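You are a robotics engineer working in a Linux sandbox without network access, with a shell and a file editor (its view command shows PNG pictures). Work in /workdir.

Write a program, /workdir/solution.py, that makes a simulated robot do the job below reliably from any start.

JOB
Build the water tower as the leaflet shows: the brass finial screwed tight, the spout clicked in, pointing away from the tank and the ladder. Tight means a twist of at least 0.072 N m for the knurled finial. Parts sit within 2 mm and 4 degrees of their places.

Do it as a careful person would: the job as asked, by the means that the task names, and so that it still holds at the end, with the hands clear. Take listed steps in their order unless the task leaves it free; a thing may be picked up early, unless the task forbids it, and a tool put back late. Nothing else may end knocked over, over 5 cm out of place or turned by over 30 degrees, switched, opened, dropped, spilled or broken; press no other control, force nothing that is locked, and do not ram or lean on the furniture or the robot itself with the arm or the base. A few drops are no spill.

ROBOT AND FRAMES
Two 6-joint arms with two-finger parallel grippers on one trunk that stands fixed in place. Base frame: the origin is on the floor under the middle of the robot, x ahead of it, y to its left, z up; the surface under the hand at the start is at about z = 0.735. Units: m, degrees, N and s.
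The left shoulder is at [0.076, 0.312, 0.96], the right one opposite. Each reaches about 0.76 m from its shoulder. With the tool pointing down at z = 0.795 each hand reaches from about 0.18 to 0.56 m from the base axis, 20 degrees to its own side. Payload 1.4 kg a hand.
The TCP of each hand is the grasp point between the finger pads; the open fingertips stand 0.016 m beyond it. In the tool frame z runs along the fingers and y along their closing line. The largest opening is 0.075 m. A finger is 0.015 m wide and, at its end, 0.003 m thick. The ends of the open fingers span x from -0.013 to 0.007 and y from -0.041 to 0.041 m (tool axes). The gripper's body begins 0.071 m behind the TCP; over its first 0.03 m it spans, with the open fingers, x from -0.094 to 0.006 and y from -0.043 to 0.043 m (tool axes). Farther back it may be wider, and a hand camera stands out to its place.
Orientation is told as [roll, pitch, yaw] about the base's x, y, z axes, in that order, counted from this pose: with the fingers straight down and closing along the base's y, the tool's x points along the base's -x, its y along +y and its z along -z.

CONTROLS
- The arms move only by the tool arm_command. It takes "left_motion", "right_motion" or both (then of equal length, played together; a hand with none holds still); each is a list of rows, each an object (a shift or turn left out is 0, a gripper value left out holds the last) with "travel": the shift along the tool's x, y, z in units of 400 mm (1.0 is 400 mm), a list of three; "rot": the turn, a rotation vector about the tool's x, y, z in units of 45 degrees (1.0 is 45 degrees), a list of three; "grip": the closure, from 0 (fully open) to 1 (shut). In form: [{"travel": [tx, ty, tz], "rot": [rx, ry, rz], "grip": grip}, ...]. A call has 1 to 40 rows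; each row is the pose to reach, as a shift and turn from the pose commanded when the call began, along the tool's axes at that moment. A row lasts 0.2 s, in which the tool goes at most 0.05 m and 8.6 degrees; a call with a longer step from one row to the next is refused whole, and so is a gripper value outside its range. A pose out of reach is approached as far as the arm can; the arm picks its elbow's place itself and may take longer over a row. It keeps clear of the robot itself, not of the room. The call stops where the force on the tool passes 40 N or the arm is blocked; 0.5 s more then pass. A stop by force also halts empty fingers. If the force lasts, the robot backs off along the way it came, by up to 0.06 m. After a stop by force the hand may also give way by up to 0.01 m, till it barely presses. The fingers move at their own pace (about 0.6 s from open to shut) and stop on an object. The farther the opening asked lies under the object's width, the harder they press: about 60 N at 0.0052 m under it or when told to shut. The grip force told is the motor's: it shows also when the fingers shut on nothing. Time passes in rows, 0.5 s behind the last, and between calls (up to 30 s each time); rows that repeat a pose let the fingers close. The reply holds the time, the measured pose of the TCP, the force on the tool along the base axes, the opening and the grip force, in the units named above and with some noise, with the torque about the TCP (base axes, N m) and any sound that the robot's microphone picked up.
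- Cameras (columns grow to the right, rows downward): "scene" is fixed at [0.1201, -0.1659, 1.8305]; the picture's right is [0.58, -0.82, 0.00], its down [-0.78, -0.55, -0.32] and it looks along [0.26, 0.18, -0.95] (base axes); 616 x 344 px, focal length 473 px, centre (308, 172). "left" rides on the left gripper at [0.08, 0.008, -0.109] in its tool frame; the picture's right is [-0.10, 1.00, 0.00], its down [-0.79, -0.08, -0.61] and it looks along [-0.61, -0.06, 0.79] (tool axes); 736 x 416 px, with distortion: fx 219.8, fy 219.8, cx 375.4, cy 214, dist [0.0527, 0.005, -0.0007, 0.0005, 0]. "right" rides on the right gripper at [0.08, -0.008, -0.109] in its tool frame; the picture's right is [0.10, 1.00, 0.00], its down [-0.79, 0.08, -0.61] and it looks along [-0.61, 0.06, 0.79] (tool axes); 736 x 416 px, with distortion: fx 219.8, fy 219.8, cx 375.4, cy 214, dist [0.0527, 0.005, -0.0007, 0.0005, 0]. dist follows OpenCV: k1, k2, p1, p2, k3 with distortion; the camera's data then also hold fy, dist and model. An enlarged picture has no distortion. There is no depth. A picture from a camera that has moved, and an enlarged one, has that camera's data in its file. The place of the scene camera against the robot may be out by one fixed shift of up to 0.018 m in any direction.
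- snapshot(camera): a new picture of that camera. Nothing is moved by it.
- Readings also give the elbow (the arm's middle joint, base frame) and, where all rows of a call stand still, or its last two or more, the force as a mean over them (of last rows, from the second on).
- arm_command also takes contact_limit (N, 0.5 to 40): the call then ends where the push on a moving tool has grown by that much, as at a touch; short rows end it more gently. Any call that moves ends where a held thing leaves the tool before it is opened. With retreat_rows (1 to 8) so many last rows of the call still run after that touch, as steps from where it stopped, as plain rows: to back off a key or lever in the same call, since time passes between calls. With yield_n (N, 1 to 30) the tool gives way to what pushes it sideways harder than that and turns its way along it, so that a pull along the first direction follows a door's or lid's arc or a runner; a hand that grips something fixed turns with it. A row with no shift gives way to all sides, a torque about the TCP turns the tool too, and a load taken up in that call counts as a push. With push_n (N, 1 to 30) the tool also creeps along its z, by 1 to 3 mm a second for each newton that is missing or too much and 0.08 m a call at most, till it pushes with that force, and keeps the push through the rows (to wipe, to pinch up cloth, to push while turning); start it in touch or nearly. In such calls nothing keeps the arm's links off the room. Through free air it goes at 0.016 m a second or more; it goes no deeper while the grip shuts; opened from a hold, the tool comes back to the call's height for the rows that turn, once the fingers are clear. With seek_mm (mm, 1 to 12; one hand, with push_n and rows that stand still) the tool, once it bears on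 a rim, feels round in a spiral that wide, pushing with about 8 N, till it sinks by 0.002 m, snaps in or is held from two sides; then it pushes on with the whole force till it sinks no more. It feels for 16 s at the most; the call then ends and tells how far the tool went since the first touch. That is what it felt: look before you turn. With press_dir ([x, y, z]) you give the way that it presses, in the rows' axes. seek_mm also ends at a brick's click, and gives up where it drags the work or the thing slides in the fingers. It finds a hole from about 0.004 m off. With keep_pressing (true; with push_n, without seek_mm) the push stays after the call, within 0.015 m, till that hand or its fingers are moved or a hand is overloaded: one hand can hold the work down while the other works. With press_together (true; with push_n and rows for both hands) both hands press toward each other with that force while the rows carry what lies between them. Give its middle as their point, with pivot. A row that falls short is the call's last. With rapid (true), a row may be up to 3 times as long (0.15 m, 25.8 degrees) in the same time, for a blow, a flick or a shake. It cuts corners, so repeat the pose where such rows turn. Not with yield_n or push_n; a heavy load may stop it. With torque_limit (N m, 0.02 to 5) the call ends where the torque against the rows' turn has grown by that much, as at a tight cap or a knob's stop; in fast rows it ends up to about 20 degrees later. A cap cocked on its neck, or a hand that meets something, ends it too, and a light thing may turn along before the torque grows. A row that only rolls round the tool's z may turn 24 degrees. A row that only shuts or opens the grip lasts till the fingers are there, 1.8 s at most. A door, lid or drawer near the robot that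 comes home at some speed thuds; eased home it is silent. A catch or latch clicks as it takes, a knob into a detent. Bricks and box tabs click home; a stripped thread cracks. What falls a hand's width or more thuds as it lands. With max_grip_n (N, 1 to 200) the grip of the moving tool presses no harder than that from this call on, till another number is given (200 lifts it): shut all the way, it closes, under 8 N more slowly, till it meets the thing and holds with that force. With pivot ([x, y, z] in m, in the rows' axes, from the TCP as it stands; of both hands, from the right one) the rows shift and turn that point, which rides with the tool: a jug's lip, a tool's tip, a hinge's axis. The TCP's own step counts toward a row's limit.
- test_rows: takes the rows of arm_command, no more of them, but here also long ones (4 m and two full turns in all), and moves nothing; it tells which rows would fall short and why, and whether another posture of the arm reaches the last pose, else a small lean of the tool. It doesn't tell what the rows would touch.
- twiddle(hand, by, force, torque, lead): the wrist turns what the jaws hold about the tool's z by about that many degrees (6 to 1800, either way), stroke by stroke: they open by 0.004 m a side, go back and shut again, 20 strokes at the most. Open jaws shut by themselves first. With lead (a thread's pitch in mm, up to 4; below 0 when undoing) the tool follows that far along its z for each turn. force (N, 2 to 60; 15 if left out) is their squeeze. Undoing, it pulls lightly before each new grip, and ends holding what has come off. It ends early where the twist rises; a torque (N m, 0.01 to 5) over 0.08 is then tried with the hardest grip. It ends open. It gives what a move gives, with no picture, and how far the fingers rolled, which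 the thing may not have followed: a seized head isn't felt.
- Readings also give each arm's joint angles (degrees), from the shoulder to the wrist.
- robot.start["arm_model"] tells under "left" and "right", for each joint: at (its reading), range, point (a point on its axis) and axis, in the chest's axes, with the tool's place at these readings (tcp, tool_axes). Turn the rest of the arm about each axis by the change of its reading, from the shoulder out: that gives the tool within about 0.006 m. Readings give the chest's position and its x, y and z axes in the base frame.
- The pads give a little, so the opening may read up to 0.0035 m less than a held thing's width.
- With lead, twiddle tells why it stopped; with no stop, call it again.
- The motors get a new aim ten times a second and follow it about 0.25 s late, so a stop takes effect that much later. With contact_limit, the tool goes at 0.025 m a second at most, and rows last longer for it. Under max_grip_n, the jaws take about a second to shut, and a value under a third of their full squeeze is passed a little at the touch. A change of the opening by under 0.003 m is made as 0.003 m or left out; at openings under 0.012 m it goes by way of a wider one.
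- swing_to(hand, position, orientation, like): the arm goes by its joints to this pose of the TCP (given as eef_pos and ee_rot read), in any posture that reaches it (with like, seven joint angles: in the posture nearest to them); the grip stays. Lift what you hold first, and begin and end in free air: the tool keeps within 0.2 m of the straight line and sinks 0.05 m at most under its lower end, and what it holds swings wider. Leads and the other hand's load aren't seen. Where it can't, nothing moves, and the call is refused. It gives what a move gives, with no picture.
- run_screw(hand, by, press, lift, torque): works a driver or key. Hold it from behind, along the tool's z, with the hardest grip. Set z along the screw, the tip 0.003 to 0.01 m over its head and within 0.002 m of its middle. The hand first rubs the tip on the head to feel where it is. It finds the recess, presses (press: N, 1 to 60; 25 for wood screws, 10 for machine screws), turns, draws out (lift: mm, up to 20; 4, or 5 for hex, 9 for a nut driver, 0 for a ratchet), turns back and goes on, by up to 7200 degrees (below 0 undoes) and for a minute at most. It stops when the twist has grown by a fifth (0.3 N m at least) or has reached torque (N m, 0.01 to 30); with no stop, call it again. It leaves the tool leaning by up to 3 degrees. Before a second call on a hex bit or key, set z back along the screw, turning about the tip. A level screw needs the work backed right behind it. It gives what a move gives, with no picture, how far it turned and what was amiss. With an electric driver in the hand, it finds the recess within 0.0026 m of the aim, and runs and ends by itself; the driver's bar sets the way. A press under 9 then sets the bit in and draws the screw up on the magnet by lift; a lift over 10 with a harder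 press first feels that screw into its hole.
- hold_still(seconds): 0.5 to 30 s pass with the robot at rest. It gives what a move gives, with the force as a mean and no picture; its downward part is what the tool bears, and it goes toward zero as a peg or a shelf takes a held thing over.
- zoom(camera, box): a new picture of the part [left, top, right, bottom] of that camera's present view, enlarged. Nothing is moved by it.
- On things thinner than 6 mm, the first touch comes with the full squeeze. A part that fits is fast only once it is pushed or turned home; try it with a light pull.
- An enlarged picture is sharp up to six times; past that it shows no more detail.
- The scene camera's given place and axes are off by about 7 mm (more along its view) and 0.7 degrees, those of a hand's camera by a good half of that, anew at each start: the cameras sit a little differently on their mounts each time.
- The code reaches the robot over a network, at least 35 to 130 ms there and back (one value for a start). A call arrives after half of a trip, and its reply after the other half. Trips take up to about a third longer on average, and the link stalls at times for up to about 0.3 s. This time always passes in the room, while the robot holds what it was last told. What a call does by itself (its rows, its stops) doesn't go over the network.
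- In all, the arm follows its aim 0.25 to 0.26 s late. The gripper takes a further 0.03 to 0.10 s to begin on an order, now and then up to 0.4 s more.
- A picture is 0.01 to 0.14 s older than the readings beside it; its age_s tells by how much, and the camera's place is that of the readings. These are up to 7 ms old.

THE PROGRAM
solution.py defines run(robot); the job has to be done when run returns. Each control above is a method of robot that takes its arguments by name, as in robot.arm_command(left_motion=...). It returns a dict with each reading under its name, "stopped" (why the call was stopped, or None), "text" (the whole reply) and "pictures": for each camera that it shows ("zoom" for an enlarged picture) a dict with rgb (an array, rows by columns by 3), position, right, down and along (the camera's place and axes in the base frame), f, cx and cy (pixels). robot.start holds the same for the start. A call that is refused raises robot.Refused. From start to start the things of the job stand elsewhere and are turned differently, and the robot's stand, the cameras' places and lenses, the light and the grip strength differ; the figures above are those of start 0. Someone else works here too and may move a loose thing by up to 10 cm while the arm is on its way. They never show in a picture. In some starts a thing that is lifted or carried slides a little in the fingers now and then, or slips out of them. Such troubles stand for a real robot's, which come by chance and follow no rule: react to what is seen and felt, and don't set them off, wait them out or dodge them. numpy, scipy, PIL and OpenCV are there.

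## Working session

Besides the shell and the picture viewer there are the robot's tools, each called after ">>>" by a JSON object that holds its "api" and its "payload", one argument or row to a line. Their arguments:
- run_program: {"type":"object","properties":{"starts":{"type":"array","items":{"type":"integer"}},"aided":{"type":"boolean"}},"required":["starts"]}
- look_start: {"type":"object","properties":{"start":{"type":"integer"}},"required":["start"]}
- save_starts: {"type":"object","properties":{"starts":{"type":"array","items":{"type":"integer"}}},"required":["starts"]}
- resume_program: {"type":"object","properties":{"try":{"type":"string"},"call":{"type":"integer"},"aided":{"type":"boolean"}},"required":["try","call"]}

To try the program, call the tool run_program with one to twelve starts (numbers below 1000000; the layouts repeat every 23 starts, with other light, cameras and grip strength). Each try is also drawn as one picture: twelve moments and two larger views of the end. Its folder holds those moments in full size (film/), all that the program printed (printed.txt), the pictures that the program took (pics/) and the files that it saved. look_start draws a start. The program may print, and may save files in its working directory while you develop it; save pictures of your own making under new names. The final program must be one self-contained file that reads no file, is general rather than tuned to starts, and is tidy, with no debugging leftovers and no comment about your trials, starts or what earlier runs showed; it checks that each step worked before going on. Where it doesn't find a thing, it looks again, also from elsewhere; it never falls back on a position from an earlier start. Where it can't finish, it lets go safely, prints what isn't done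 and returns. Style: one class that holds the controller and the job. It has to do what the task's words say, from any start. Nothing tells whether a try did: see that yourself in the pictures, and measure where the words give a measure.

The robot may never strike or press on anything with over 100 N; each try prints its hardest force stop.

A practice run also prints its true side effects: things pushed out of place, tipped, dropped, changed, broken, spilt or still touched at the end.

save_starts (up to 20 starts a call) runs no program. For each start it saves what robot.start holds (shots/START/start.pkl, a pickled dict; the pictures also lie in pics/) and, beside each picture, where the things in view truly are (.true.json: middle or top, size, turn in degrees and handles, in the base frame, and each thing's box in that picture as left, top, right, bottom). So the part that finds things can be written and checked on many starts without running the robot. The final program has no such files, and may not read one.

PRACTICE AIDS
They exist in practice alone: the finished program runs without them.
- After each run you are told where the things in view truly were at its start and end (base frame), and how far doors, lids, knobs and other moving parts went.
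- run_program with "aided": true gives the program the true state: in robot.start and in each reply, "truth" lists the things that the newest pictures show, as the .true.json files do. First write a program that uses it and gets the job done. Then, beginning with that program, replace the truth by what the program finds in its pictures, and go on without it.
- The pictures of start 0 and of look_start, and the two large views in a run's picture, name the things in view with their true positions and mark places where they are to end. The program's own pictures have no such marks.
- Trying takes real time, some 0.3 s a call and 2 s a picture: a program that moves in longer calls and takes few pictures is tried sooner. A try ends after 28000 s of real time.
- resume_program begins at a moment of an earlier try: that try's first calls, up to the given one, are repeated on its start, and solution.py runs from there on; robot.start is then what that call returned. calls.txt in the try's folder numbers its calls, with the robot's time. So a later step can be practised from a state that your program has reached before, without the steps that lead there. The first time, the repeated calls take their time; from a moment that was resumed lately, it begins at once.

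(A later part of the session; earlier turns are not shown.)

```bash
cd /workdir && cat src/d_arm.py src/e_models.py src/f_plan.py
```

```text
# ---------------------------------------------------------------- the arm's chain
# Joint vectors and poses come in batches here: q is (n, 6), poses are (n, 4, 4).

JOINTS = [0, 1, 3, 4, 5, 6]
# How far the links may lie from their readings: mount (6), joint zeros (6), flange (6), sag under gravity (4).
FLAW_MEAN = np.r_[np.zeros(18), 0.5, 0.6, 5.0, 3.7] * DEG
FLAW_SIGMA = np.r_[np.full(3, 25 * MM), 1.2 * DEG, 1.2 * DEG, 2 * DEG, np.array([0.5, 0.7, 0.7, 3, 3, 3]) * DEG,
                   np.full(3, 0.7 * MM), np.full(3, 0.25 * DEG), np.array([0.25, 0.35, 1.5, 2]) * DEG]

STIFFNESS = np.array([400, 400, 300, 45, 30, 30])


def turns_about(axis, angles):
    cross = skew(axis)
    return np.eye(3) + np.sin(angles)[:, None, None] * cross + (1 - np.cos(angles))[:, None, None] * cross @ cross


def signed_angle(a, b, axis):
    return np.arctan2(np.cross(a, b) @ axis, (a * b).sum(-1) - (a @ axis) * (b @ axis))


def chain(model, chest):
    """The joint axes of one arm in the robot's frame."""
    points = np.array(model["point"])[JOINTS] + chest
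    axes = unit(np.array(model["axis"])[JOINTS])
    home = pose(square_up(np.array(model["tool_axes"]).T), np.add(model["tcp"], chest))
    along = np.linalg.lstsq(np.c_[axes[4], -axes[5]], points[5] - points[4], rcond=None)[0]
    return SimpleNamespace(points=points, axes=axes, home=home, wrist=points[4] + along[0] * axes[4],
                           at=np.array(model["at"])[JOINTS] * DEG, limits=np.array(model["range"])[JOINTS] * DEG)


def forward(links, q):
    """Tool poses, and the points and axes of the joints."""
    q = np.atleast_2d(q)
    turn, place = np.tile(np.eye(3), (len(q), 1, 1)), np.zeros((len(q), 3))
    points, axes = [], []
    for point, axis, angles in zip(links.points, links.axes, (q - links.at).T):
        points.append(turn @ point + place)
        axes.append(turn @ axis)
        turn = turn @ turns_about(axis, angles)
        place = points[-1] - turn @ point
    tools = np.tile(np.eye(4), (len(q), 1, 1))
    tools[:, :3, :3], tools[:, :3, 3] = turn, place
    return tools @ links.home, np.stack(points, 1), np.stack(axes, 1)


def backward(links, tools):
    """Joint angles for tool poses; NaN where the arm is too short."""
    motion = tools @ inv(links.home)
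    points, axes = links.points, links.axes
    out = np.cross(axes[1], EZ)
    wrist = motion[:, :3, :3] @ links.wrist + motion[:, :3, 3] - points[0]
    yaw = signed_angle(out, wrist, axes[0])
    undo = turns_about(axes[0], -yaw)
    turn = undo @ motion[:, :3, :3]
    pitch = signed_angle(axes[5], turn @ axes[5], axes[1])
    undo_pitch = turns_about(axes[1], -pitch)
    turn = undo_pitch @ turn
    reach = np.einsum("nij,nj->ni", undo, wrist) + points[0] - (links.wrist - points[3]) @ undo_pitch - points[1]
    upper, fore = points[2] - points[1], points[3] - points[2]
    a, b, c = np.linalg.norm(upper), np.linalg.norm(fore), np.linalg.norm(reach, axis=1)
    cosine = (c * c - a * a - b * b) / (2 * a * b)
    bend = np.arccos(np.where(np.abs(cosine) <= 1, cosine, np.nan))
    shoulder = signed_angle(upper, reach, axes[1]) - np.arctan2(b * np.sin(bend), a + b * np.cos(bend))
    elbow = bend - signed_angle(upper, fore, axes[1])
    q = links.at + np.c_[yaw, shoulder, elbow, pitch - shoulder - elbow, signed_angle(axes[5], turn @ axes[5], axes[4]),
                         -signed_angle(axes[4], axes[4] @ turn, axes[5])]
    middle = links.limits.mean(1)
    return middle + wrap(q - middle, 2 * np.pi)


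def sag_loads(links, q):
    """Gravity's leverage on the four joints that give way under it."""
    tools, points, axes = forward(links, q)
    hand = points[:, 3] + 0.1 * tools[:, :3, 2]
    masses = [[(0.6, points[:, 2]), (1.0, points[:, 3]), (0.7, hand)], [(1.0, points[:, 3]), (0.7, hand)],
              [(1.0, hand)], [(1.0, hand)]]
    return np.stack([sum(m * (np.cross(p - points[:, j], -EZ) * axes[:, j]).sum(1) for m, p in load)
                     for j, load in enumerate(masses, 1)], 1)


def link_angles(links, flaws, q):
    return q + flaws[6:12] + np.pad(sag_loads(links, q) * flaws[18:], ((0, 0), (1, 1)))


def mount_pose(links, flaws, stand):
    shoulder = pose(None, links.points[0])
    return nudge(stand @ shoulder, flaws[:6]) @ inv(shoulder)


def true_tools(links, flaws, stand, q):
    """Where the tool really is on the board for these joint readings; stand is the robot's pose on the board."""
    tools = forward(links, link_angles(links, flaws, np.atleast_2d(q)))[0]
    return mount_pose(links, flaws, stand) @ tools @ nudge(np.eye(4), flaws[12:18])


def joint_readings(links, flaws, stand, tools):
    """The joint readings at which the tool really has these poses on the board."""
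    real = backward(links, inv(mount_pose(links, flaws, stand)) @ tools @ inv(nudge(np.eye(4), flaws[12:18])))
    q = real - flaws[6:12]
    return q + real - link_angles(links, flaws, q)


def gaps(frames, targets):
    turns = Rotation.from_matrix(targets[:, :3, :3] @ frames[:, :3, :3].transpose(0, 2, 1)).as_rotvec()
    return np.c_[targets[:, :3, 3] - frames[:, :3, 3], turns]


def flaw_rates(links, flaws, stand, q, mount):
    """Poses of a camera at 'mount' on the tool, and their change with each flaw."""
    eyes = true_tools(links, flaws, stand, q) @ mount
    rates = [gaps(eyes, true_tools(links, flaws + 1e-5 * e, stand, q) @ mount) / 1e-5 for e in np.eye(len(flaws))]
    return eyes, np.stack(rates, 2)


def calibrate(links, flaws, stand, mount, sightings):
    """The flaws that best explain the sightings, each (joint readings, seen camera pose, covariance)."""
    q, seen, covs = (np.array(column) for column in zip(*sightings))
    trust = np.linalg.inv(covs + spread(0.45, 0.08))
    known = np.diag(FLAW_SIGMA ** -2.0)
    for round_ in range(4):
        eyes, rates = flaw_rates(links, flaws, stand, q, mount)
        miss = gaps(eyes, seen)
        doubt = np.einsum("ni,nij,nj->n", miss, trust, miss) if round_ else np.zeros(len(q))
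        pulls = rates.transpose(0, 2, 1) @ trust / (1 + doubt / 25)[:, None, None]
        info = known + (pulls @ rates).sum(0)
        flaws = flaws + np.linalg.solve(info, np.einsum("nij,nj->i", pulls, miss) + known @ (FLAW_MEAN - flaws))
    return flaws, np.linalg.inv(info)
# ---------------------------------------------------------------- the gripper and the kit
# The board's frame has its origin under the tower's rod, on the board's top. A part's frame is at its foot.

def finger(side):
    """One finger with its pad in the plane y = 0; only its outline as the hand camera sees it is drawn."""
    def section(z, thickness):
        rear, pad = -7.4 - 0.805 * (15.7 - z), 0.029 * (15.7 - z)
        return np.array([(6.2, pad, z), (rear, pad, z), (6.2, thickness, z), (rear, pad + 1.5, z)]) * (1, side, 1)
    tip, knee, root = section(15.7, 2.7), section(-11.2, 7.55), section(-50, 23.9)
    lines = [(tip[2], knee[2]), (knee[2], root[2]), (tip[0], tip[2]), (tip[0], tip[1]), (tip[1], (knee[1] + root[1]) / 2)]
    facing = np.array([0.6, 0, -0.8])
    plate = [(x, side * y, z) for x in (-90, 6.2) for y in (2, 24) for z in (-72, -62)]
    pieces = [hull(np.vstack(pair), "finger", drawn=False) for pair in ((tip, knee), (knee, root), (root, plate))]
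    return shape(pieces, [(a * MM, b * MM, facing, facing, True) for a, b in lines])


def holder(x, y, wx, wy):
    return block((x - wx / 2 - 4.75, x + wx / 2 + 4.75), (y - wy / 2 - 4.75, y + wy / 2 + 4.75), (0, 6), "wood",
                 [(x, y, wx + 1.7, wy + 1.7, 0)])


FINGERS = {side: finger(side) for side in (-1, 1)}
PALM = shape([block((-94, 6), 100, (-118, -68), "finger"), block((-84, -5), 80, (-260, -118), "finger")], spacing=50)
BOARD_FRAME = np.eye(4)
LEG_SEATS = [(21, 23), (21, -23), (-21, 23), (-21, -23)]
LEG_HOLDERS = [(25, 155 + 45 * k) for k in range(4)]
LADDER_HOLDER, SHAFT_HOLDER, SPOUT_HOLDER = (-55, 300), (-55, 150), (-55, 215)
HOLDERS = [(centre, "leg") for centre in LEG_HOLDERS] + [(LADDER_HOLDER, "ladder"), (SPOUT_HOLDER, "spout")]
ROD_TOP, THREAD_START = 155.7, 153.7
BASE = shape([block(96, 150, (0, 14), "turf", [(x, y, 13.5, 13.5, 8) for x, y in LEG_SEATS]
                    + [(0, 0, 18.5, 18.5, 8), (0, -59, 16.5, 8.5, 8)])]
             + turned([(1.95, 8), (1.95, ROD_TOP - 1), (1.15, ROD_TOP)], "brass", 16))
FITTINGS = shape([block(sorted((s * 48.6, s * 56.6)), 90, (0, 5), "wood") for s in (-1, 1)]
                 + [block(48, sorted((s * 75.6, s * 83.6)), (0, 5), "wood") for s in (-1, 1)]
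                 + [holder(x, y, 13, 13) for x, y in LEG_HOLDERS]
                 + [holder(*LADDER_HOLDER, 16, 8), holder(*SHAFT_HOLDER, 18, 18), holder(*SPOUT_HOLDER, 12, 12)])
FIXTURES = [(BASE, BOARD_FRAME, 0.2 * MM), (FITTINGS, BOARD_FRAME, 0.2 * MM)]
BOARD = shape([block((-165, 355), 760, (-9, 0), "board")], spacing=8)
LEAFLET = shape([hull([(x, y, z) for y in (-211, 211) for x, z in ((154, 0), (350, 0), (350, 266), (344, 266))], "paper")],
                spacing=8)


def plug(wx, wy, top, paint, bore=None):
    """A box on a slightly narrower nose, with a square bore down its middle if one is given."""
    return [block(wx - 2, wy - 2, (0, 1), paint), block(wx, wy, (1, top), paint, [(0, 0, bore, bore, 0)] if bore else ())]


SHAPES = {
    "shaft": shape(plug(18, 18, 62, "red", 5.4)),
    "leg": shape(plug(13, 13, 12, "grey") + [block(8.4, 8.4, (12, 62), "brown")]
                 + turned([(1.9, 62), (1.9, 65.7), (0.8, 68)], "brown", 12)),
    "deck": shape([block(58, 106, (0, 9), "tan", [(x, y, 5, 5, 0) for x, y in LEG_SEATS]
                         + [(0, 0, 5.4, 5.4, 0), (0, 43, 12.5, 12.5, 3)])]
                  + [block(sorted((s * 10, s * 29)), (-53, -50.5), (9, 14), "yellow") for s in (-1, 1)]),
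    "tank": shape(turned([(27, 0), (27, 50)], "red"), ring(2.7, 50)),
    "roof": shape(turned([(29.5, 0), (29.5, 8), (4, 20)], "green"), ring(2.7, 20)),
    "finial": shape(turned([(7, 0), (7.45, 1), (7.45, 10), (7, 11), (2.9, 13.1), (4.5, 16), (4.5, 17.7), (1.95, 20.2),
                            (0.45, 25.1)], "brass", 20), spacing=0.6),
    # Only the top rung is drawn: a row of like edges could be matched one rung off.
    "ladder": shape(plug(16, 8, 12, "grey") + [block(sorted((s * 5.4, s * 7)), 3, (12, 92), "white") for s in (-1, 1)]
                    + [block(10.8, 1.6, (z - 0.5, z + 0.5), "white", drawn=z == 91) for z in range(15, 92, 4)]),
    "spout": shape(plug(12, 12, 24, "black") + tube((0, 0, 24), (0, 0, 47), [1.95], "black")
                   + tube((0, 4, 18.6), (0, 32, 28.9), [3.1, 2.2], "white")
                   + tube((0, 31.1, 30.1), (0, 34.1, 22.1), [2.3], "white"), spacing=0.7),
}
# ---------------------------------------------------------------- grasps and resting poses

def leaning(azimuth, tilt):
    """A tool pose whose fingers lean from straight down by 'tilt' toward 'azimuth', with the camera trailing."""
    return spin(EZ, azimuth) @ spin(EY, -tilt) @ pose(DOWN)


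def bite(face, tool):
    """How far within the pads' outline the best covered of these points lies, in millimetres."""
    x, _, z = carry(inv(tool), face).T / MM
    return np.min([15.7 - z, 6.2 - x, 0.78 * (x + 7.4 + 0.805 * (15.7 - z))], axis=0).max()


def grasps(azimuths, width, face, heights, tilts, depths, penalty=0.0, limb=np.eye(4)):
    """Tool poses in a part's frame, each with the part's width between the pads and a cost.

    The face gripped is given by its breadth, its lowest and its highest point, in millimetres, in the limb's frame.
    """
    grid = np.array(list(itertools.product(np.linspace(-0.5, 0.5, 5) * face[0], [0], np.linspace(*face[1:], 25)))) * MM
    out = []
    for azimuth, height, tilt, depth in itertools.product(azimuths, heights, tilts, depths):
        tool = shift(z=height * MM) @ leaning(0, tilt) @ shift((0.3 * depth - 0.5) * MM, 0, (depth - 15.7) * MM)
        firmness = bite(grid, tool)
        cost = penalty + 8 * np.exp(-firmness / 1.8) + 0.012 * (height - heights[0]) + 0.003 * abs(tilt - 25)
        if firmness > 3:
            out.append((limb @ spin(EZ, azimuth) @ tool, width * MM, cost + 0.02 * max(9 - depth, 0)))
    return out


def resting(body, turn):
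    """The part, turned like this, resting on the plane z = 0 with its middle over the origin."""
    middle = carry(turn, body.middle)
    return shift(-middle[0], -middle[1], -carry(turn, body.corners)[:, 2].min()) @ turn


def kind(name, symmetry, choices, turns, paints):
    body = SHAPES[name]
    low, high = body.corners.min(0) / MM, body.corners.max(0) / MM
    tools, widths, costs = (np.array(column) for column in zip(*choices))
    return SimpleNamespace(name=name, body=body, skin=skin(body), box=block(*zip(low, high), "any", drawn=False),
                           symmetry=symmetry, twins=np.array([spin(EZ, 360 * k / symmetry) for k in range(symmetry)]),
                           grasps=tools, widths=widths, costs=costs, paints=paints,
                           rests=[resting(body, turn) for turn in turns])


UPRIGHT, PRONE, SUPINE = np.eye(4), spin(EY, 90), spin(EY, -90)
PIPE = shift(0, 4 * MM, 18.6 * MM) @ spin(EX, -69.8)
ROUND = 24
STEEP, ASLANT, ANY_TILT = range(-30, 70, 10), range(-100, 100, 5), range(-140, 150, 10)
KINDS = {k.name: k for k in [
    kind("shaft", 4, grasps([0], 18, (18, 1, 62), (40, 50), ASLANT, (5, 12)), [UPRIGHT, PRONE], ["red"]),
    kind("leg", 4, grasps([0], 8.4, (8.4, 12, 62), (28, 36, 44, 52), ASLANT, (4, 9)), [UPRIGHT, spin(EY, 92.6)],
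         ["brown", "grey"]),
    kind("deck", 1, grasps([90, -90], 58, (24, 0, 9), (5,), STEEP, (-1, 0, 1.5, 3, 7)), [UPRIGHT], ["tan", "yellow"]),
    kind("tank", ROUND, grasps([0], 54, (6, 0, 50), (25, 36), ASLANT[::2], (12,)), [UPRIGHT, PRONE], ["red"]),
    kind("roof", ROUND, grasps([0], 59, (6, 0, 8), (5,), STEEP, (-1.5, -0.7, 0, 1, 2, 3)), [UPRIGHT], ["green"]),
    kind("finial", ROUND, grasps([0], 15, (1, 1, 10), (5, 8), ANY_TILT, (1, 3, 5)), [UPRIGHT, PRONE], ["brass"]),
    kind("ladder", 2, grasps([90], 14, (3, 12, 92), (28, 40, 55), ASLANT[::2], (4, 9))
         + grasps([0], 3, (14, 12, 92), (28, 45, 65, 86), ASLANT[::2], (4, 9), 0.5), [UPRIGHT, spin(EX, 91.8)], ["white", "grey"]),
    kind("spout", 1, grasps([90, -90], 12, (12, 1, 24), (17,), range(-30, 90, 10), (2, 5))
         + grasps([0, 180], 3.9, (0, 24, 47), (37,), range(-130, 135, 5), (0.3, 1, 2, 3, 4.5), 0.5)
         + grasps([0, 180], 12, (12, 1, 14), (4, 7), range(-130, 135, 10), (2, 3, 4.5), 0.8)
         + grasps([0, 180], 5.2, (0, 8, 26), (15, 20), range(-130, 135, 5), (1, 2, 3, 4.5), 4.0, PIPE), [PRONE, SUPINE, UPRIGHT], ["black", "white"]),
]}


# ---------------------------------------------------------------- clearance

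# Convex pieces of the hand in the tool's frame, each with the extra room that it should be given.
HAND_BODY = [(block((-94, 6), 90, (-98, -68), "any", drawn=False), 2 * MM),
             (block((-92, -70), 30, (-118, -98), "any", drawn=False), 3 * MM),
             (block((-76, -13), 62, (-205, -98), "any", drawn=False), 3 * MM),
             (block((-13, 85), 24, (-138, -126), "any", drawn=False), 2 * MM),
             (moved(block(25, 41, (-26, 0), "any", drawn=False), shift(0.08, 0, -0.109) @ spin(EY, -38)), 2 * MM)]
HAND_SPACE = hull([(x, side * y, z) for xs, y, z in (((-22, 18), 52, 28), ((-106, 115), 74, -62), ((-106, 115), 60, -160),
                                                      ((-95, 10), 55, -250)) for x in xs for side in (-1, 1)], "any", drawn=False)
PEDESTAL = block((-300, 178), 900, (700, 870), "any", drawn=False)
LINK_RADIUS = 45 * MM


def hand_solid(width, load=(), sides=(-1, 1)):
    """The hand at this opening, with the pieces that it carries, as stacked planes and as corner points."""
    pieces = [(moved(p, shift(y=side * width / 2)), 0.0) for side in sides for p in FINGERS[side].pieces]
    pieces += HAND_BODY + [(p, 0.0) for p in load]
    return SimpleNamespace(planes=np.vstack([p.planes - (0, 0, 0, room) for p, room in pieces]),
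                           starts=np.cumsum([0] + [len(p.planes) for p, _ in pieces[:-1]]),
                           corners=np.vstack([p.corners for p, _ in pieces]),
                           rooms=np.concatenate([np.full(len(p.corners), room) for p, room in pieces]))


def wall_clearance(solid, tools, walls):
    corners = solid.corners @ tools[:, :3, :3].transpose(0, 2, 1) + tools[:, None, :3, 3]
    return np.min([(depth_outside(planes, corners) - solid.rooms).min(1) for planes in walls], axis=0)


def point_clearance(solid, tool, points):
    local = (points - tool[:3, 3]) @ tool[:3, :3]
    low, high = solid.corners.min(0) - 20 * MM, solid.corners.max(0) + 20 * MM
    local = local[((local > low) & (local < high)).all(1)]
    if not len(local):
        return 20 * MM
    return np.maximum.reduceat(solid.planes[:, :3] @ local.T + solid.planes[:, 3:], solid.starts).min()


def joint_room(links, q):
    """Degrees left to the nearest joint limit or to the stretched arm; negative out of reach."""
    upper, fore = np.diff(links.points[1:4], axis=0)
    bend = q[:, 2] - links.at[2] + signed_angle(upper, fore, links.axes[1])
    room = np.c_[q - links.limits[:, 0], links.limits[:, 1] - q, (bend - 12 * DEG) / 2].min(1) / DEG
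    return np.nan_to_num(room, nan=-1.0)


def between(start, end, step, turn=4.0):
    """Poses on the straight way to 'end', at most 'step' metres and 'turn' degrees apart."""
    way = gap(start, end)
    count = int(np.ceil(max(np.linalg.norm(way[:3]) / step, np.linalg.norm(way[3:]) / (turn * DEG), 1)))
    return [nudge(start, way * (k + 1) / count) for k in range(count)]


def backed_off(tool, distance):
    """The tool drawn back along the fingers and upward."""
    away = EZ - tool[:3, 2]
    return shift(*(distance * unit(away - tool[:3, 1] * (away @ tool[:3, 1])))) @ tool


def tipped(frame, toward, lean, offset, height):
    """The frame leaned by some degrees and shifted by some millimetres toward a side, and raised."""
    return nudge(frame, np.r_[(offset * toward + height * EZ) * MM, np.cross(EZ, toward) * lean * DEG])


def on_rod(frame):
    """Whether a part at this pose is threaded on the rod."""
    return np.linalg.norm(frame[:2, 3]) < 6 * MM and frame[2, 3] < (ROD_TOP + 1) * MM and frame[2, 2] > 0.9


BASE_SKIN, FITTINGS_SKIN, FINGERLESS = skin(BASE), skin(FITTINGS), hand_solid(0, sides=())
# The table beside the board holds other people's things.
CLUTTER = [block((-200, 600), (-1000, -520), (-9, 90), "any", drawn=False),
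           block((130, 600), (430, 1000), (-9, 300), "any", drawn=False)]
JOINT_LEVERS = np.array([0.45, 0.45, 0.35, 0.22, 0.18, 0.12])
HOVER = 45 * MM
REGRASP_COST = 3.0


def resample(way, step):
    """Joint angles along a chain of straight joint moves, with the rough distance that the hand has gone."""
    marks = np.r_[0, np.cumsum(np.linalg.norm(np.diff(way, axis=0) * JOINT_LEVERS, axis=1) + 1e-9)]
    along = np.linspace(0, marks[-1], int(marks[-1] / step) + 2)
    return np.stack([np.interp(along, marks, column) for column in way.T], 1), along


def opening_for(width):
    return min(max(width + 7 * MM, 13 * MM), 75 * MM)


def standoff(station):
    """How far beside and above a station's way in the free travel ends."""
    return 8 * MM if station.pose[2, 3] + station.rise > ROD_TOP * MM else 35 * MM


def settled(part_kind, frame):
    """The pose, spun about a lying round part's own axis so that its y axis is level."""
    if part_kind.symmetry != ROUND or frame[2, 2] > 0.7:
        return frame
    return frame @ spin(EZ, np.arctan2(frame[2, 1], frame[2, 0]) / DEG)


def least_spun(part_kind, frame, like):
    """Among the poses that look the same as 'frame', the one nearest to 'like'."""
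    turn = frame[:3, :3].T @ like[:3, :3]
    spun = np.arctan2(turn[1, 0] - turn[0, 1], turn[0, 0] + turn[1, 1]) / DEG
    period = 360 / part_kind.symmetry
    return frame @ spin(EZ, spun if part_kind.symmetry == ROUND else period * round(spun / period))


def free_places(points, part_kind, rest, yaws):
    """For each yaw and each patch of the board, the resting pose that is farthest from these points, and how far."""
    step, corner = 3 * MM, np.array([-0.165, -0.378])
    free = np.ones((106, 253), np.uint8)
    free[[0, -1]] = free[:, [0, -1]] = 0
    cells = np.clip(np.rint((points[:, :2] - corner) / step).astype(int), 0, np.subtract(free.shape, 1))
    free[cells[:, 0], cells[:, 1]] = 0
    distance = cv2.distanceTransform(free, cv2.DIST_L2, 5) * step
    for yaw in yaws:
        frame = spin(EZ, yaw) @ rest
        cells = np.rint(carry(frame, part_kind.skin)[:, :2] / step).astype(np.int32)
        half = np.abs(cells).max()
        footprint = np.zeros((2 * half + 1,) * 2, np.uint8)
        cv2.fillConvexPoly(footprint, cv2.convexHull(cells[:, ::-1] + half), 1)
        room = cv2.erode(distance, footprint)
        for i, j in itertools.product(range(0, 104, 26), range(0, 252, 28)):
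            patch = room[i:i + 26, j:j + 28]
            if patch.max() > 9 * MM:
                cell = np.add(np.unravel_index(patch.argmax(), patch.shape), (i, j))
                yield shift(*(corner + step * cell)) @ frame, patch.max()


def grasp_nodes(stations, twins, tools, widths):
    """Every grasp at every station that keeps the hand off the board: station, grasp, tool pose and cost."""
    local = (twins[:, None] @ tools).reshape(-1, 4, 4)
    grasp = np.tile(np.arange(len(tools)), len(twins))
    solids = {width: hand_solid(opening_for(width)) for width in set(widths)}
    usable, columns = {}, []
    for k, station in enumerate(stations):
        level = tuple(station.pose[2].round(5))
        if level not in usable:
            frames, height = station.pose @ local, np.zeros(len(local))
            floor = [np.array([[0, 0, 1, -ground(station.pose[:3, 3])]])]
            for width, solid in solids.items():
                height[widths[grasp] == width] = wall_clearance(solid, frames[widths[grasp] == width], floor)
            lean, belly = np.abs(frames[:, 2, 1]), wall_clearance(FINGERLESS, frames, floor)
            chosen = np.flatnonzero((height > 0.6 * MM) & (lean < 0.3) & (frames[:, 2, 2] < 0.2))
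            usable[level] = chosen, (3 * lean[chosen] + 2 * np.exp(-height[chosen] / (1.2 * MM))
                                     + 2 * np.exp(-belly[chosen] / (4 * MM)))
        chosen, cost = usable[level]
        columns.append((np.full(len(chosen), k), grasp[chosen], station.pose @ local[chosen], cost + station.cost))
    return SimpleNamespace(**dict(zip(("place", "grasp", "tools", "cost"), map(np.concatenate, zip(*columns)))))


def cheapest_chain(place, mode, cost, mode_costs, stations, held):
    """Nodes that alternately take and put the part, from station 1 (or the mode held) to station 0, and their cost."""
    left = np.r_[0.0, np.full(stations - 1, np.inf)]
    for _ in range(4 if stations > 2 else 1):
        put = cost + np.where(place == 1, np.inf, left[place])
        carried = np.full(len(mode_costs), np.inf)
        np.minimum.at(carried, mode, put)
        take = np.where(mode == held, np.inf, cost + (carried + mode_costs)[mode])
        np.minimum.at(left, place, take)
    total = left[1] if held < 0 else carried[held] + mode_costs[held]
    nodes, here, now = [], 1, held
    while np.isfinite(total) and here != 0:
        if now < 0:
            nodes.append(np.where(place == here, take, np.inf).argmin())
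            now = mode[nodes[-1]]
        nodes.append(np.where(mode == now, put, np.inf).argmin())
        here, now = place[nodes[-1]], -1
    return nodes, total
```

```bash
cd /workdir && cat src/g_find.py src/h1_motion.py
```

```text
# ---------------------------------------------------------------- finding things by colour and outline

# Ranges of log(red / green), log(blue / green) and log(green), all relative to the blue board.
PAINTS = {"red": ((0.60, -0.70, -2.5), (1.50, -0.10, 0.3)), "brown": ((0.35, -0.70, -2.2), (0.80, -0.25, -0.4)),
          "tan": ((0.34, -0.80, -1.4), (0.62, -0.42, 0.5)), "yellow": ((0.20, -2.50, -1.0), (0.60, -0.70, 0.8)),
          "green": ((-0.12, -0.36, -1.5), (0.14, -0.10, -0.1)), "brass": ((0.15, -2.50, -1.8), (0.65, -0.52, 0.9)),
          "black": ((0.08, -0.26, -2.2), (0.32, 0.02, -0.45)), "grey": ((0.12, -0.40, -1.0), (0.34, -0.10, 0.5)),
          "white": ((0.10, -0.28, -0.5), (0.32, -0.05, 0.9))}


def bluish(colours):
    return np.abs(np.log(np.maximum(colours[..., 2], 1) / np.maximum(colours[..., 0], 1)) - 0.48) < 0.27


def locate_board(views, height):
    """Where the tower's rod stands in the robot's frame, from the blue in these pictures."""
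    step = 6 * MM
    x, y = np.meshgrid(np.arange(0.0, 1.1, step), np.arange(-0.8, 0.8, step), indexing="ij")
    points = np.stack([x, y, 0 * x + height], -1)
    blue = np.zeros(x.shape, bool)
    for view in views:
        local = carry(inv(view.eye), points)
        pixels = project(view, local)
        blue |= (local[..., 2] > 0.05) & in_picture(view, pixels) & bluish(sample(view.image, pixels))
    low, high = BOARD.corners.min(0), BOARD.corners.max(0)
    u, v = np.meshgrid(*(np.arange(low[k] - 8 * step, high[k] + 8 * step, step) for k in (0, 1)), indexing="ij")
    board = (u > low[0]) & (u < high[0]) & (v > low[1]) & (v < high[1])
    covered = ((np.abs(u) < 0.048) & (np.abs(v) < 0.075)) | ((u > 0.154) & (np.abs(v) < 0.211))
    template = np.where(board & ~covered, 1.0, -1.0).astype(np.float32)
    match = cv2.matchTemplate(blue.astype(np.float32), template, cv2.TM_CCORR)
    i, j = np.unravel_index(match.argmax(), match.shape)
    return np.array([x[i, j] - u[0, 0], y[i, j] - v[0, 0], height])


def board_tint(view, eye):
    """The board's colour in this picture, or None if too little of it shows."""
    points = np.mgrid[-0.15:0.15:0.012, -0.36:0.36:0.012, 0:1].reshape(3, -1).T
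    local = carry(inv(eye), points)
    pixels = project(view, local)
    pixels = pixels[(local[:, 2] > 0.05) & in_picture(view, pixels)]
    colours = sample(view.image, pixels[None])[0] if len(pixels) else np.zeros((0, 3))
    colours = colours[bluish(colours)]
    return np.median(colours, axis=0) if len(colours) > 60 else None


def painted(view, tint, paints):
    logs = np.log(np.maximum(view.image, 3) / tint).astype(np.float32)
    tones = np.dstack([logs[..., 0] - logs[..., 1], logs[..., 2] - logs[..., 1], logs[..., 1]])
    return np.any([cv2.inRange(tones, *PAINTS[paint]) > 0 for paint in paints], axis=0)


def on_plane(view, eye, pixels, height):
    """Where the pixels' rays meet a level plane; rays that miss it end far off."""
    rays = sight(view, pixels) @ eye[:3, :3].T
    reach = (height - eye[2, 3]) / np.minimum(rays[:, 2], -1e-6)
    return eye[:3, 3] + rays * np.where(reach > 0, np.minimum(reach, 9.0), 9.0)[:, None]


def ground(point):
    """Height of the board or the table under this point."""
    return 0.0 if point[0] > -0.168 and abs(point[1]) < 0.381 else -9 * MM


def unexplained(view, eye, mask, known, height):
    """The mask without the pixels that show known things or lie outside the work area."""
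    out = np.zeros(mask.shape, bool)
    if len(rows):
        points = on_plane(view, eye, np.c_[columns, rows], height)
        keep = np.flatnonzero((np.abs(points[:, 0] - 0.04) < 0.225 + height) & (np.abs(points[:, 1]) < 0.5))
        keep = keep[~hidden(on_plane(view, eye, np.c_[columns, rows][keep], 0.0), eye[:3, 3], known)]
        out[rows[keep], columns[keep]] = True
    return out


def colour_spots(view, eye, tint, part_kind, known):
    """Places of patches in the part's main colour, each with how far its size is from the part's."""
    height = carry(part_kind.rests[0], part_kind.body.middle)[2]
    mask = unexplained(view, eye, painted(view, tint, part_kind.paints[:1]), known, height)
    mask = cv2.morphologyEx(mask.astype(np.uint8), cv2.MORPH_OPEN, np.ones((3, 3), np.uint8))
    mask = cv2.morphologyEx(mask, cv2.MORPH_CLOSE, np.ones((5, 5), np.uint8))
    _, _, stats, centres = cv2.connectedComponentsWithStats(mask)
    spots = []
    for area, centre in zip(stats[1:, 4], centres[1:]):
        point = on_plane(view, eye, centre, height)[0]
        drawn = silhouette(view, eye, part_kind.body, shift(*point[:2]) @ part_kind.rests[0])
        ratio = area / max(drawn[0].sum(), 1)
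        if 0.12 < ratio < 4:
            spots.append((point, abs(np.log(ratio / 0.8))))
    return spots


def silhouette(view, eye, body, frame, scale=1.0):
    """A mask of the thing as the camera sees it, and the pixel of the mask's corner."""
    local = inv(eye) @ frame
    outlines = [np.clip(project(view, carry(local, p.corners)), -2000, 2000) * scale for p in body.pieces]
    corner = np.floor(np.vstack(outlines).min(0))
    size = np.ceil(np.vstack(outlines).max(0) - corner).astype(int) + 1
    mask = np.zeros(size[::-1], np.uint8)
    for points in outlines:
        cv2.fillConvexPoly(mask, cv2.convexHull(((points - corner) * 8).astype(np.int32)), 1, shift=3)
    return mask, corner


def likely_poses(view, eye, tint, part_kind, spot, known, count=5):
    """Resting poses near the spot whose silhouettes best cover the part's colours, with the share covered."""
    body = part_kind.body
    size = np.ptp(body.corners, axis=0).max() * view.f[0] / np.linalg.norm(spot - eye[:3, 3])
    scale, pad = min(1.0, 70 / size), 120
    colour = painted(view, tint, part_kind.paints)
    value = np.where(colour, 0.15, -1.0) + 0.85 * unexplained(view, eye, colour, known, spot[2])
    value = np.pad(cv2.resize(value.astype(np.float32), None, fx=scale, fy=scale, interpolation=cv2.INTER_AREA), pad,
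                   constant_values=-0.3)
    reach, found = int(0.6 * size * scale) + 4, []
    for rest in part_kind.rests:
        period = 360 // part_kind.symmetry if rest[2, 2] > 0.9 else 360
        for yaw in range(0, period, 15):
            frame = shift(spot[0], spot[1], ground(spot)) @ spin(EZ, yaw) @ rest
            mask, corner = silhouette(view, eye, body, frame, scale)
            left, top = np.maximum(corner.astype(int) + pad - reach, 0)
            window = value[top:top + mask.shape[0] + 2 * reach, left:left + mask.shape[1] + 2 * reach]
            if window.shape[0] < mask.shape[0] or window.shape[1] < mask.shape[1]:
                continue
            _, best, _, at = cv2.minMaxLoc(cv2.matchTemplate(window, mask.astype(np.float32), cv2.TM_CCORR))
            middle = carry(frame, body.middle)
            pixel = project(view, carry(inv(eye), middle)) + (np.add(at, (left, top)) - pad - corner) / scale
            moved_to = on_plane(view, eye, pixel, middle[2])[0]
            found.append((best, shift(*(moved_to - middle)) @ frame, 0.5 + 0.5 * best / mask.sum()))
    found.sort(key=lambda row: -row[0])
    return [(frame, share) for best, frame, share in found[:count] if best > 0.7 * found[0][0] and share > 0.55]


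def sunk_in_base(part_kind, frame):
    return depth_outside(BASE.pieces[0].planes, carry(frame, part_kind.skin)).min() < -3 * MM


def at_rest(part_kind, frame):
    """The pose that a part seen about here must have, standing in a holder or on a level face, and the doubt about it."""
    for centre, name in HOLDERS:
        held = least_spun(part_kind, shift(*np.multiply(centre, MM)), frame)
        if name == part_kind.name and np.linalg.norm(gap(frame, held) * (1, 1, 1, 0.05, 0.05, 0)) < 5 * MM:
            return held @ spin(EZ, 90 * round(heading((inv(held) @ frame)[:2, 0]) / 90)), spread(0.6, (0.7, 0.7, 2.5))
    ups = [(rest @ twin)[2, :3] for rest in part_kind.rests for twin in part_kind.twins]
    up = frame[:3, :3] @ max(ups, key=lambda direction: direction @ frame[2, :3])
    middle = pose(None, carry(frame, part_kind.body.middle))
    level = middle @ pose(rot(np.cross(up, EZ))) @ inv(middle) @ frame
    height = carry(level, part_kind.body.corners)[:, 2].min() - ground(middle[:3, 3])
    if angle(up, EZ) > 5 or abs(height) > 4 * MM:
        return frame, spread(2, 3)
    return shift(z=-height) @ level, spread((2.5, 2.5, 0.6), (0.7, 0.7, 4))


def fit_part(views, part_kind, frame, cov, blockers, tries=10):
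    """The fit of one part near this pose, with the pose that it gives."""
    found = fit(views, [(part_kind.body, frame)], carry(frame, part_kind.body.middle), cov, blockers, 320, tries)
    found.pose = found.motion @ frame
    return found
# ---------------------------------------------------------------- the builder

BOARD_HEIGHT = 0.744
WIDEST = 75 * MM
SQUEEZE = 40.0
STROKE = 140
TWIST = 0.12
GAZE = unit(np.array([-0.36, 0.0, 0.93]))
# Where to look for parts: hand, point on the board (mm), turn away from the arm's plane and tilt (degrees).
VANTAGES = [("right", (-40, -250), -20, 0), ("left", (-30, 230), 15, 0), ("right", (0, -150), 35, 25),
            ("left", (-30, 80), -35, 25), ("right", (-40, -40), -25, 20), ("left", (40, 150), 35, 30),
            ("right", (40, -300), 25, 15), ("left", (-60, 330), -40, 5), ("right", (-110, -300), 60, -10),
            ("left", (-100, 0), 0, 0), ("right", (80, -60), 20, 10), ("left", (80, 60), -10, 15)]


class TowerBuilder:
    """Holds the controller of both arms and the steps of the job. All poses are in the board's frame."""

    def __init__(self, robot):
        self.robot = robot
        self.troubles = (RuntimeError, ValueError, cv2.error, robot.Refused)
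        self.clicked = False
        self.berth = 25 * MM
        self.rng = np.random.default_rng(0)
        start = robot.start
        views = {name: lens(picture) for name, picture in start["pictures"].items()}
        self.stand = shift(*-locate_board(views.values(), BOARD_HEIGHT))
        self.hands = {name: SimpleNamespace(
            name=name, links=chain(start["arm_model"][name], start["chest position"]), flaws=FLAW_MEAN.copy(),
            doubt=np.diag(FLAW_SIGMA ** 2), sightings=[], drift=np.eye(4), optics=views[name], tint=None, grip=0.0,
            part=None, hold=None, span=0.0, parked=False, sure=False) for name in ("right", "left")}
        self.take_readings(start)
        for hand in self.hands.values():
            hand.aim = hand.read
            hand.mount = inv(hand.read) @ hand.optics.eye
        self.parts = [self.new_part("shaft", None, (0, 0, 8), (ROD_TOP, 14))]
        self.parts += [self.new_part("leg", home, (*seat, 8), (14,)) for home, seat in zip(LEG_HOLDERS, LEG_SEATS)]
        self.parts += [self.new_part("deck", None, (0, 0, 70), (ROD_TOP, 76)),
                       self.new_part("tank", None, (0, 0, 79), (ROD_TOP,)),
                       self.new_part("roof", None, (0, 0, 129), (ROD_TOP,)),
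                       self.new_part("finial", None, (0, 0, 149), (ROD_TOP,)),
                       self.new_part("ladder", LADDER_HOLDER, (0, -59, 8), (14,)),
                       self.new_part("spout", None, (0, 43, 73), (79,))]

    @staticmethod
    def new_part(name, home, seat, mouths):
        """A part with its seat in the tower and the heights at which its foot meets a hole or the rod (mm)."""
        return SimpleNamespace(kind=KINDS[name], pose=None if home is None else shift(home[0] * MM, home[1] * MM),
                               seat=shift(*np.multiply(seat, MM)), mouths=np.multiply(mouths, MM), fitted=False,
                               last_pose=None)

    # ------------------------------------------------------------ readings and motion

    def take_readings(self, reply):
        self.clicked |= bool(re.search(r"heard.*(snap|click)", reply["text"]))
        for name, hand in self.hands.items():
            turn = Rotation.from_euler("xyz", reply[name + "_ee_rot"], degrees=True).as_matrix()
            hand.read = pose(turn @ DOWN, reply[name + "_eef_pos"])
            hand.q = backward(hand.links, hand.read[None])[0]
            if np.isnan(hand.q).any():
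                hand.q = np.array(reply[name + "_joint angles"])[JOINTS] * DEG
            hand.width = reply[name + "_gripper_width"]
            hand.force = np.array(reply[name + "_wrist_force"])
            hand.torque = np.array(reply[name + "_wrist_torque"])

    def tools(self, hand, q):
        return hand.drift @ true_tools(hand.links, hand.flaws, self.stand, q)

    def tool(self, hand):
        return self.tools(hand, hand.q)[0]

    def joints(self, hand, tools):
        return joint_readings(hand.links, hand.flaws, self.stand, inv(hand.drift) @ np.reshape(tools, (-1, 4, 4)))

    def held_pose(self, hand):
        return self.tool(hand) @ hand.hold

    def aimed(self, hand):
        """The pose that the hand is being told to hold."""
        q = backward(hand.links, hand.aim[None])
        return self.tools(hand, hand.q if np.isnan(q).any() else q)[0]

    def play(self, hand, aims, **options):
        """Commands the hand through poses given as the robot reads them."""
        hand.parked, aims = False, list(aims)
        while aims:
            steps = [gap(np.eye(4), inv(hand.aim) @ aim) for aim in aims[:40]]
            steps = list(itertools.takewhile(lambda step: np.linalg.norm(step[3:]) < 160 * DEG, steps))
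            rows = [{"travel": list(s[:3] / 0.4), "rot": list(s[3:] / (45 * DEG)), "grip": hand.grip} for s in steps]
            reply = self.robot.arm_command(**{hand.name + "_motion": rows}, **options)
            self.take_readings(reply)
            hand.aim, aims = aims[len(rows) - 1], aims[len(rows):]
            if reply["stopped"] or "out of reach" in reply["text"]:
                hand.aim = hand.read
                if "torque_limit" in options and "torque grew" in (reply["stopped"] or ""):
                    break
                self.berth += 20 * MM * ("other arm" in reply["text"])
                raise RuntimeError(f"the {hand.name} hand was stopped: {reply['stopped'] or 'out of reach'}")
        return reply

    def glide(self, hand, targets, step=8 * MM, **options):
        """Moves the tool in straight lines through the targets."""
        tools = [self.aimed(hand)]
        for target in targets:
            tools += between(tools[-1], target, step)
        q = self.joints(hand, tools[1:])
        if joint_room(hand.links, q).min() < 0:
            raise RuntimeError(f"the {hand.name} hand cannot reach that far")
        return self.play(hand, forward(hand.links, q)[0], **options)

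    def set_jaws(self, hand, opening, squeeze=SQUEEZE):
        hand.grip = float(np.clip(1 - opening / WIDEST, 0, 1))
        self.play(hand, [hand.aim] * (1 if opening else 4), max_grip_n=squeeze)

    def other(self, hand):
        return self.hands["left" if hand.name == "right" else "right"]

    def holder(self, part):
        return next((hand for hand in self.hands.values() if hand.part is part), None)

    def loose_things(self, without=None):
        return [p for p in self.parts if p.pose is not None and p is not without and not self.holder(p)]

    def arm_space(self, hand, q):
        """Planes of the solids that the hand and its forearm take up in this posture."""
        joints = carry(mount_pose(hand.links, hand.flaws, self.stand), forward(hand.links, q)[1][0])
        forearm = hull([joints[k] / MM + 55 * sign * axis for k in (2, 3) for sign in (-1, 1) for axis in np.eye(3)],
                       "any", drawn=False)
        return [moved(HAND_SPACE, self.tools(hand, q)[0]).planes, forearm.planes]

    def obstacles(self, hand, without=None):
        """Points on everything small, and the planes of the large solids."""
        points = [BASE_SKIN, FITTINGS_SKIN] + [carry(p.pose, p.kind.skin) for p in self.loose_things(without)]
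        walls = [BOARD.pieces[0].planes, np.array([[0, 0, 1, 9 * MM]]), LEAFLET.pieces[0].planes,
                 moved(PEDESTAL, self.stand).planes] + [solid.planes for solid in CLUTTER]
        if hand is not None:
            other = self.other(hand)
            walls += self.arm_space(other, other.q)
            points += [carry(self.held_pose(other), other.part.kind.skin)] if other.part else []
        return np.vstack(points), walls

    def clearances(self, hand, solid, q, obstacles):
        """The room round the hand and the forearm in each of these postures, one at a time."""
        points, walls = obstacles
        tools = self.tools(hand, q)
        joints = carry(mount_pose(hand.links, hand.flaws, self.stand), forward(hand.links, q)[1])
        balls = np.stack([joints[:, 4], joints[:, 3], 0.75 * joints[:, 3] + 0.25 * joints[:, 2]], 1)
        room = np.minimum(wall_clearance(solid, tools, walls),
                          np.min([depth_outside(w, balls).min(1) for w in walls], axis=0) - LINK_RADIUS)
        for tool, centres, least in zip(tools, balls, room):
            high = points[points[:, 2] > centres[:, 2].min() - LINK_RADIUS - 20 * MM]
            links = np.linalg.norm(high[:, None] - centres, axis=2).min(initial=1.0) - LINK_RADIUS
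            yield min(least, links, point_clearance(solid, tool, points))

    def loaded(self, hand):
        return hand_solid(hand.width, [moved(hand.part.kind.box, hand.hold)] if hand.part else [])

    def way_out(self, hand, solid, q, obstacles):
        """A posture a short straight move from this one where the hand has more room, or the posture itself."""
        tool, here = self.tools(hand, q)[0], next(self.clearances(hand, solid, q[None], obstacles))
        back = unit(np.cross(EZ, tool[:3, 1]))
        best, most = q, here + 2 * MM
        for slope in np.arange(-20, 111, 26) * DEG if here < 18 * MM else ():
            steps = np.outer((8, 16, 24, 32), np.cos(slope) * back + np.sin(slope) * EZ) * MM
            way = self.joints(hand, [shift(*step) @ tool for step in steps])
            rooms = list(self.clearances(hand, solid, way, obstacles)) if joint_room(hand.links, way).min() > 1 else [-1]
            if min(rooms) > here - 1 * MM and rooms[-1] > most:
                best, most = way[-1], rooms[-1]
        return best

    def route(self, hand, end, margin=18 * MM):
        """Joint angles along a way to 'end' that keeps the margin except close to its ends, and the room on the way."""
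        solid, obstacles = self.loaded(hand), self.obstacles(hand)
        ends = np.array([self.way_out(hand, solid, q, obstacles) for q in (hand.q, end)])
        first, last = (min(room, margin) - 1 * MM for room in self.clearances(hand, solid, ends, obstacles))
        ways = [ends]
        for count, aside, back in ((1, 0.04, 0), (2, 0.04, 0), (2, 0.04, 0), (1, 0.09, 0.12), (2, 0.06, 0.12)) * 80:
            shares = np.sort(self.rng.uniform(-0.2, 1.2, count)).clip(0, 1)[:, None]
            tools = self.tools(hand, ends[0] + shares * (ends[1] - ends[0]))
            tools[:, :3, 3] += np.c_[self.rng.normal(0, aside, (count, 2)), self.rng.uniform(0, 0.18 - back, count)]
            tools[:, :3, 3] -= tools[:, :3, 2] * self.rng.uniform(0, back, (count, 1))
            vias = np.clip(self.joints(hand, tools), hand.links.limits[:, 0] + 0.06, hand.links.limits[:, 1] - 0.06)
            if joint_room(hand.links, vias).min() > 1:
                ways.append(np.vstack([ends[0], vias, ends[1]]))
        ways.sort(key=lambda way: np.linalg.norm(np.diff(way, axis=0) * JOINT_LEVERS, axis=1).sum())
        for way in ways:
            q, along = resample(way, 9 * MM)
            need = np.minimum(margin, np.minimum(first + 0.2 * along, last + 0.2 * (along[-1] - along)))
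            order = self.rng.permutation(len(q))
            if all(room >= least for room, least in zip(self.clearances(hand, solid, q[order], obstacles), need[order])):
                q = resample(np.vstack([hand.q, way, end]), 1 * MM)[0]
                rooms = list(self.clearances(hand, solid, q[::8], obstacles))
                return q, minimum_filter1d(np.repeat(rooms, 8)[:len(q)], 50)
        return None

    def travel(self, hand, way):
        """Moves the arm along a route, slowly where there is little room."""
        if way is None:
            raise RuntimeError(f"no free way for the {hand.name} hand")
        q, rooms = way
        aims, hand.drift, hand.sure = forward(hand.links, q)[0], np.eye(4), False
        steps = np.linalg.norm(gaps(aims[:-1], aims[1:]).reshape(-1, 2, 3), axis=2) / (34 * MM, 6.5 * DEG)
        clock = np.r_[0, np.cumsum(steps.max(1) / np.clip(rooms[1:] / (20 * MM), 0.5, 1) ** 2)]
        ticks = np.r_[np.cumsum([0.3, 0.6]), np.arange(1.8, clock[-1] - 1.1, 0.9), clock[-1] - np.array([1.1, 0.5, 0.15, 0, 0])]
        self.play(hand, aims[np.searchsorted(clock, np.sort(ticks.clip(0, clock[-1])))])
        hand.aim = nudge(hand.aim, 0.3 * gap(hand.aim, hand.read))

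    def park(self, hand):
        if not hand.parked:
            side = 1 if hand.name == "left" else -1
            rest = shift(0.25, side * 0.47, 1.0) @ leaning(side * 40, 15)
            end = backward(hand.links, rest[None])[0]
            self.travel(hand, self.route(hand, end) or self.route(hand, end, 7 * MM))
            hand.parked = True

    def go(self, hand, tool):
        self.park(self.other(hand))
        end = self.joints(hand, hand.drift @ tool)
        if joint_room(hand.links, end)[0] < 0:
            raise RuntimeError(f"the {hand.name} hand cannot reach that far")
        self.travel(hand, self.route(hand, end[0]) or self.route(hand, end[0], 9 * MM))

    @staticmethod
    def gazing(hand, point, azimuth, tilt, distance):
        """The tool pose whose camera looks at the point from this far, past the fingers."""
        return shift(*point) @ leaning(azimuth, tilt) @ shift(*(-hand.mount[:3, 3] - GAZE * distance))

    def face(self, hand, point, turn, tilt, distance, room):
        """Brings the hand's camera to look at a point, from as near the wanted side as the arm can."""
        self.park(self.other(hand))
        azimuth = heading(point - carry(self.stand, hand.links.points[0])) + turn
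        options = sorted(itertools.product(range(-90, 91, 15), range(-20, 50, 10), (1, 1.15, 1.3, 1.5)),
                         key=lambda o: abs(o[0]) + 2 * abs(o[1]) + 150 * (o[2] - 1))
        q = self.joints(hand, [self.gazing(hand, point, azimuth + a, tilt + t, distance * d) for a, t, d in options])
        q = q[joint_room(hand.links, q) > 5]
        for end, free in zip(q, self.clearances(hand, self.loaded(hand), q, self.obstacles(hand))):
            if free > 15 * MM and self.tools(hand, end)[0, 2, 3] > room:
                return self.travel(hand, self.route(hand, end))
        raise RuntimeError(f"the {hand.name} hand finds no place to look from")

    def posts(self, worker, frames):
        """Postures from which the other hand's camera sees the held part's foot at these poses, the best first."""
        hand, part = self.other(worker), worker.part
        tools = [frame @ inv(worker.hold) for frame in frames]
        middle = np.mean([frame[:3, 3] for frame in frames], axis=0)
        options = np.array(list(itertools.product(range(-150, 160, 10), range(10, 70, 10), (0.26, 0.3, 0.34, 0.38))))
        posts = np.array([self.gazing(hand, middle, *option) for option in options])
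        q = self.joints(hand, posts)
        usable = joint_room(hand.links, q) > 5
        options, q, eyes = options[usable], q[usable], (posts[usable] @ hand.mount)[:, :3, 3]
        foot = part.kind.skin[part.kind.skin[:, 2] < 14 * MM][::3]
        standing = [(BASE, BOARD_FRAME, 0.0)] + [(p.kind.body, p.pose, 2 * MM) for p in self.loose_things()]
        own_sight = unit(frames[0][:3, 3] - (tools[0] @ worker.mount)[:3, 3])
        cost = 3 * (unit(frames[0][:3, 3] - eyes) @ own_sight) ** 2 + 0.01 * np.abs(options[:, 1] - 35) + 5 * options[:, 2]
        for frame, tool in zip(frames, tools):
            things = standing + self.hand_things(tool, worker.width, 1 * MM)
            cost += [3 / len(frames) * hidden(carry(frame, foot), eye, things).mean() for eye in eyes]
        work = self.joints(worker, tools + [backed_off(tools[-1], HOVER), shift(z=20 * MM) @ tools[0]])
        work = np.vstack([work[~np.isnan(work).any(1)], worker.q])
        points, walls = self.obstacles(hand)
        walls += [planes for posture in work for planes in self.arm_space(worker, posture)]
        q, solid, tools = q[np.argsort(cost)], hand_solid(opening_for(worker.span)), self.tools(worker, work)
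        for end, room in zip(q, self.clearances(hand, hand_solid(WIDEST), q, (points, walls))):
            if room > 15 * MM and wall_clearance(solid, tools, self.arm_space(hand, end)).min() > self.berth:
                yield end
```

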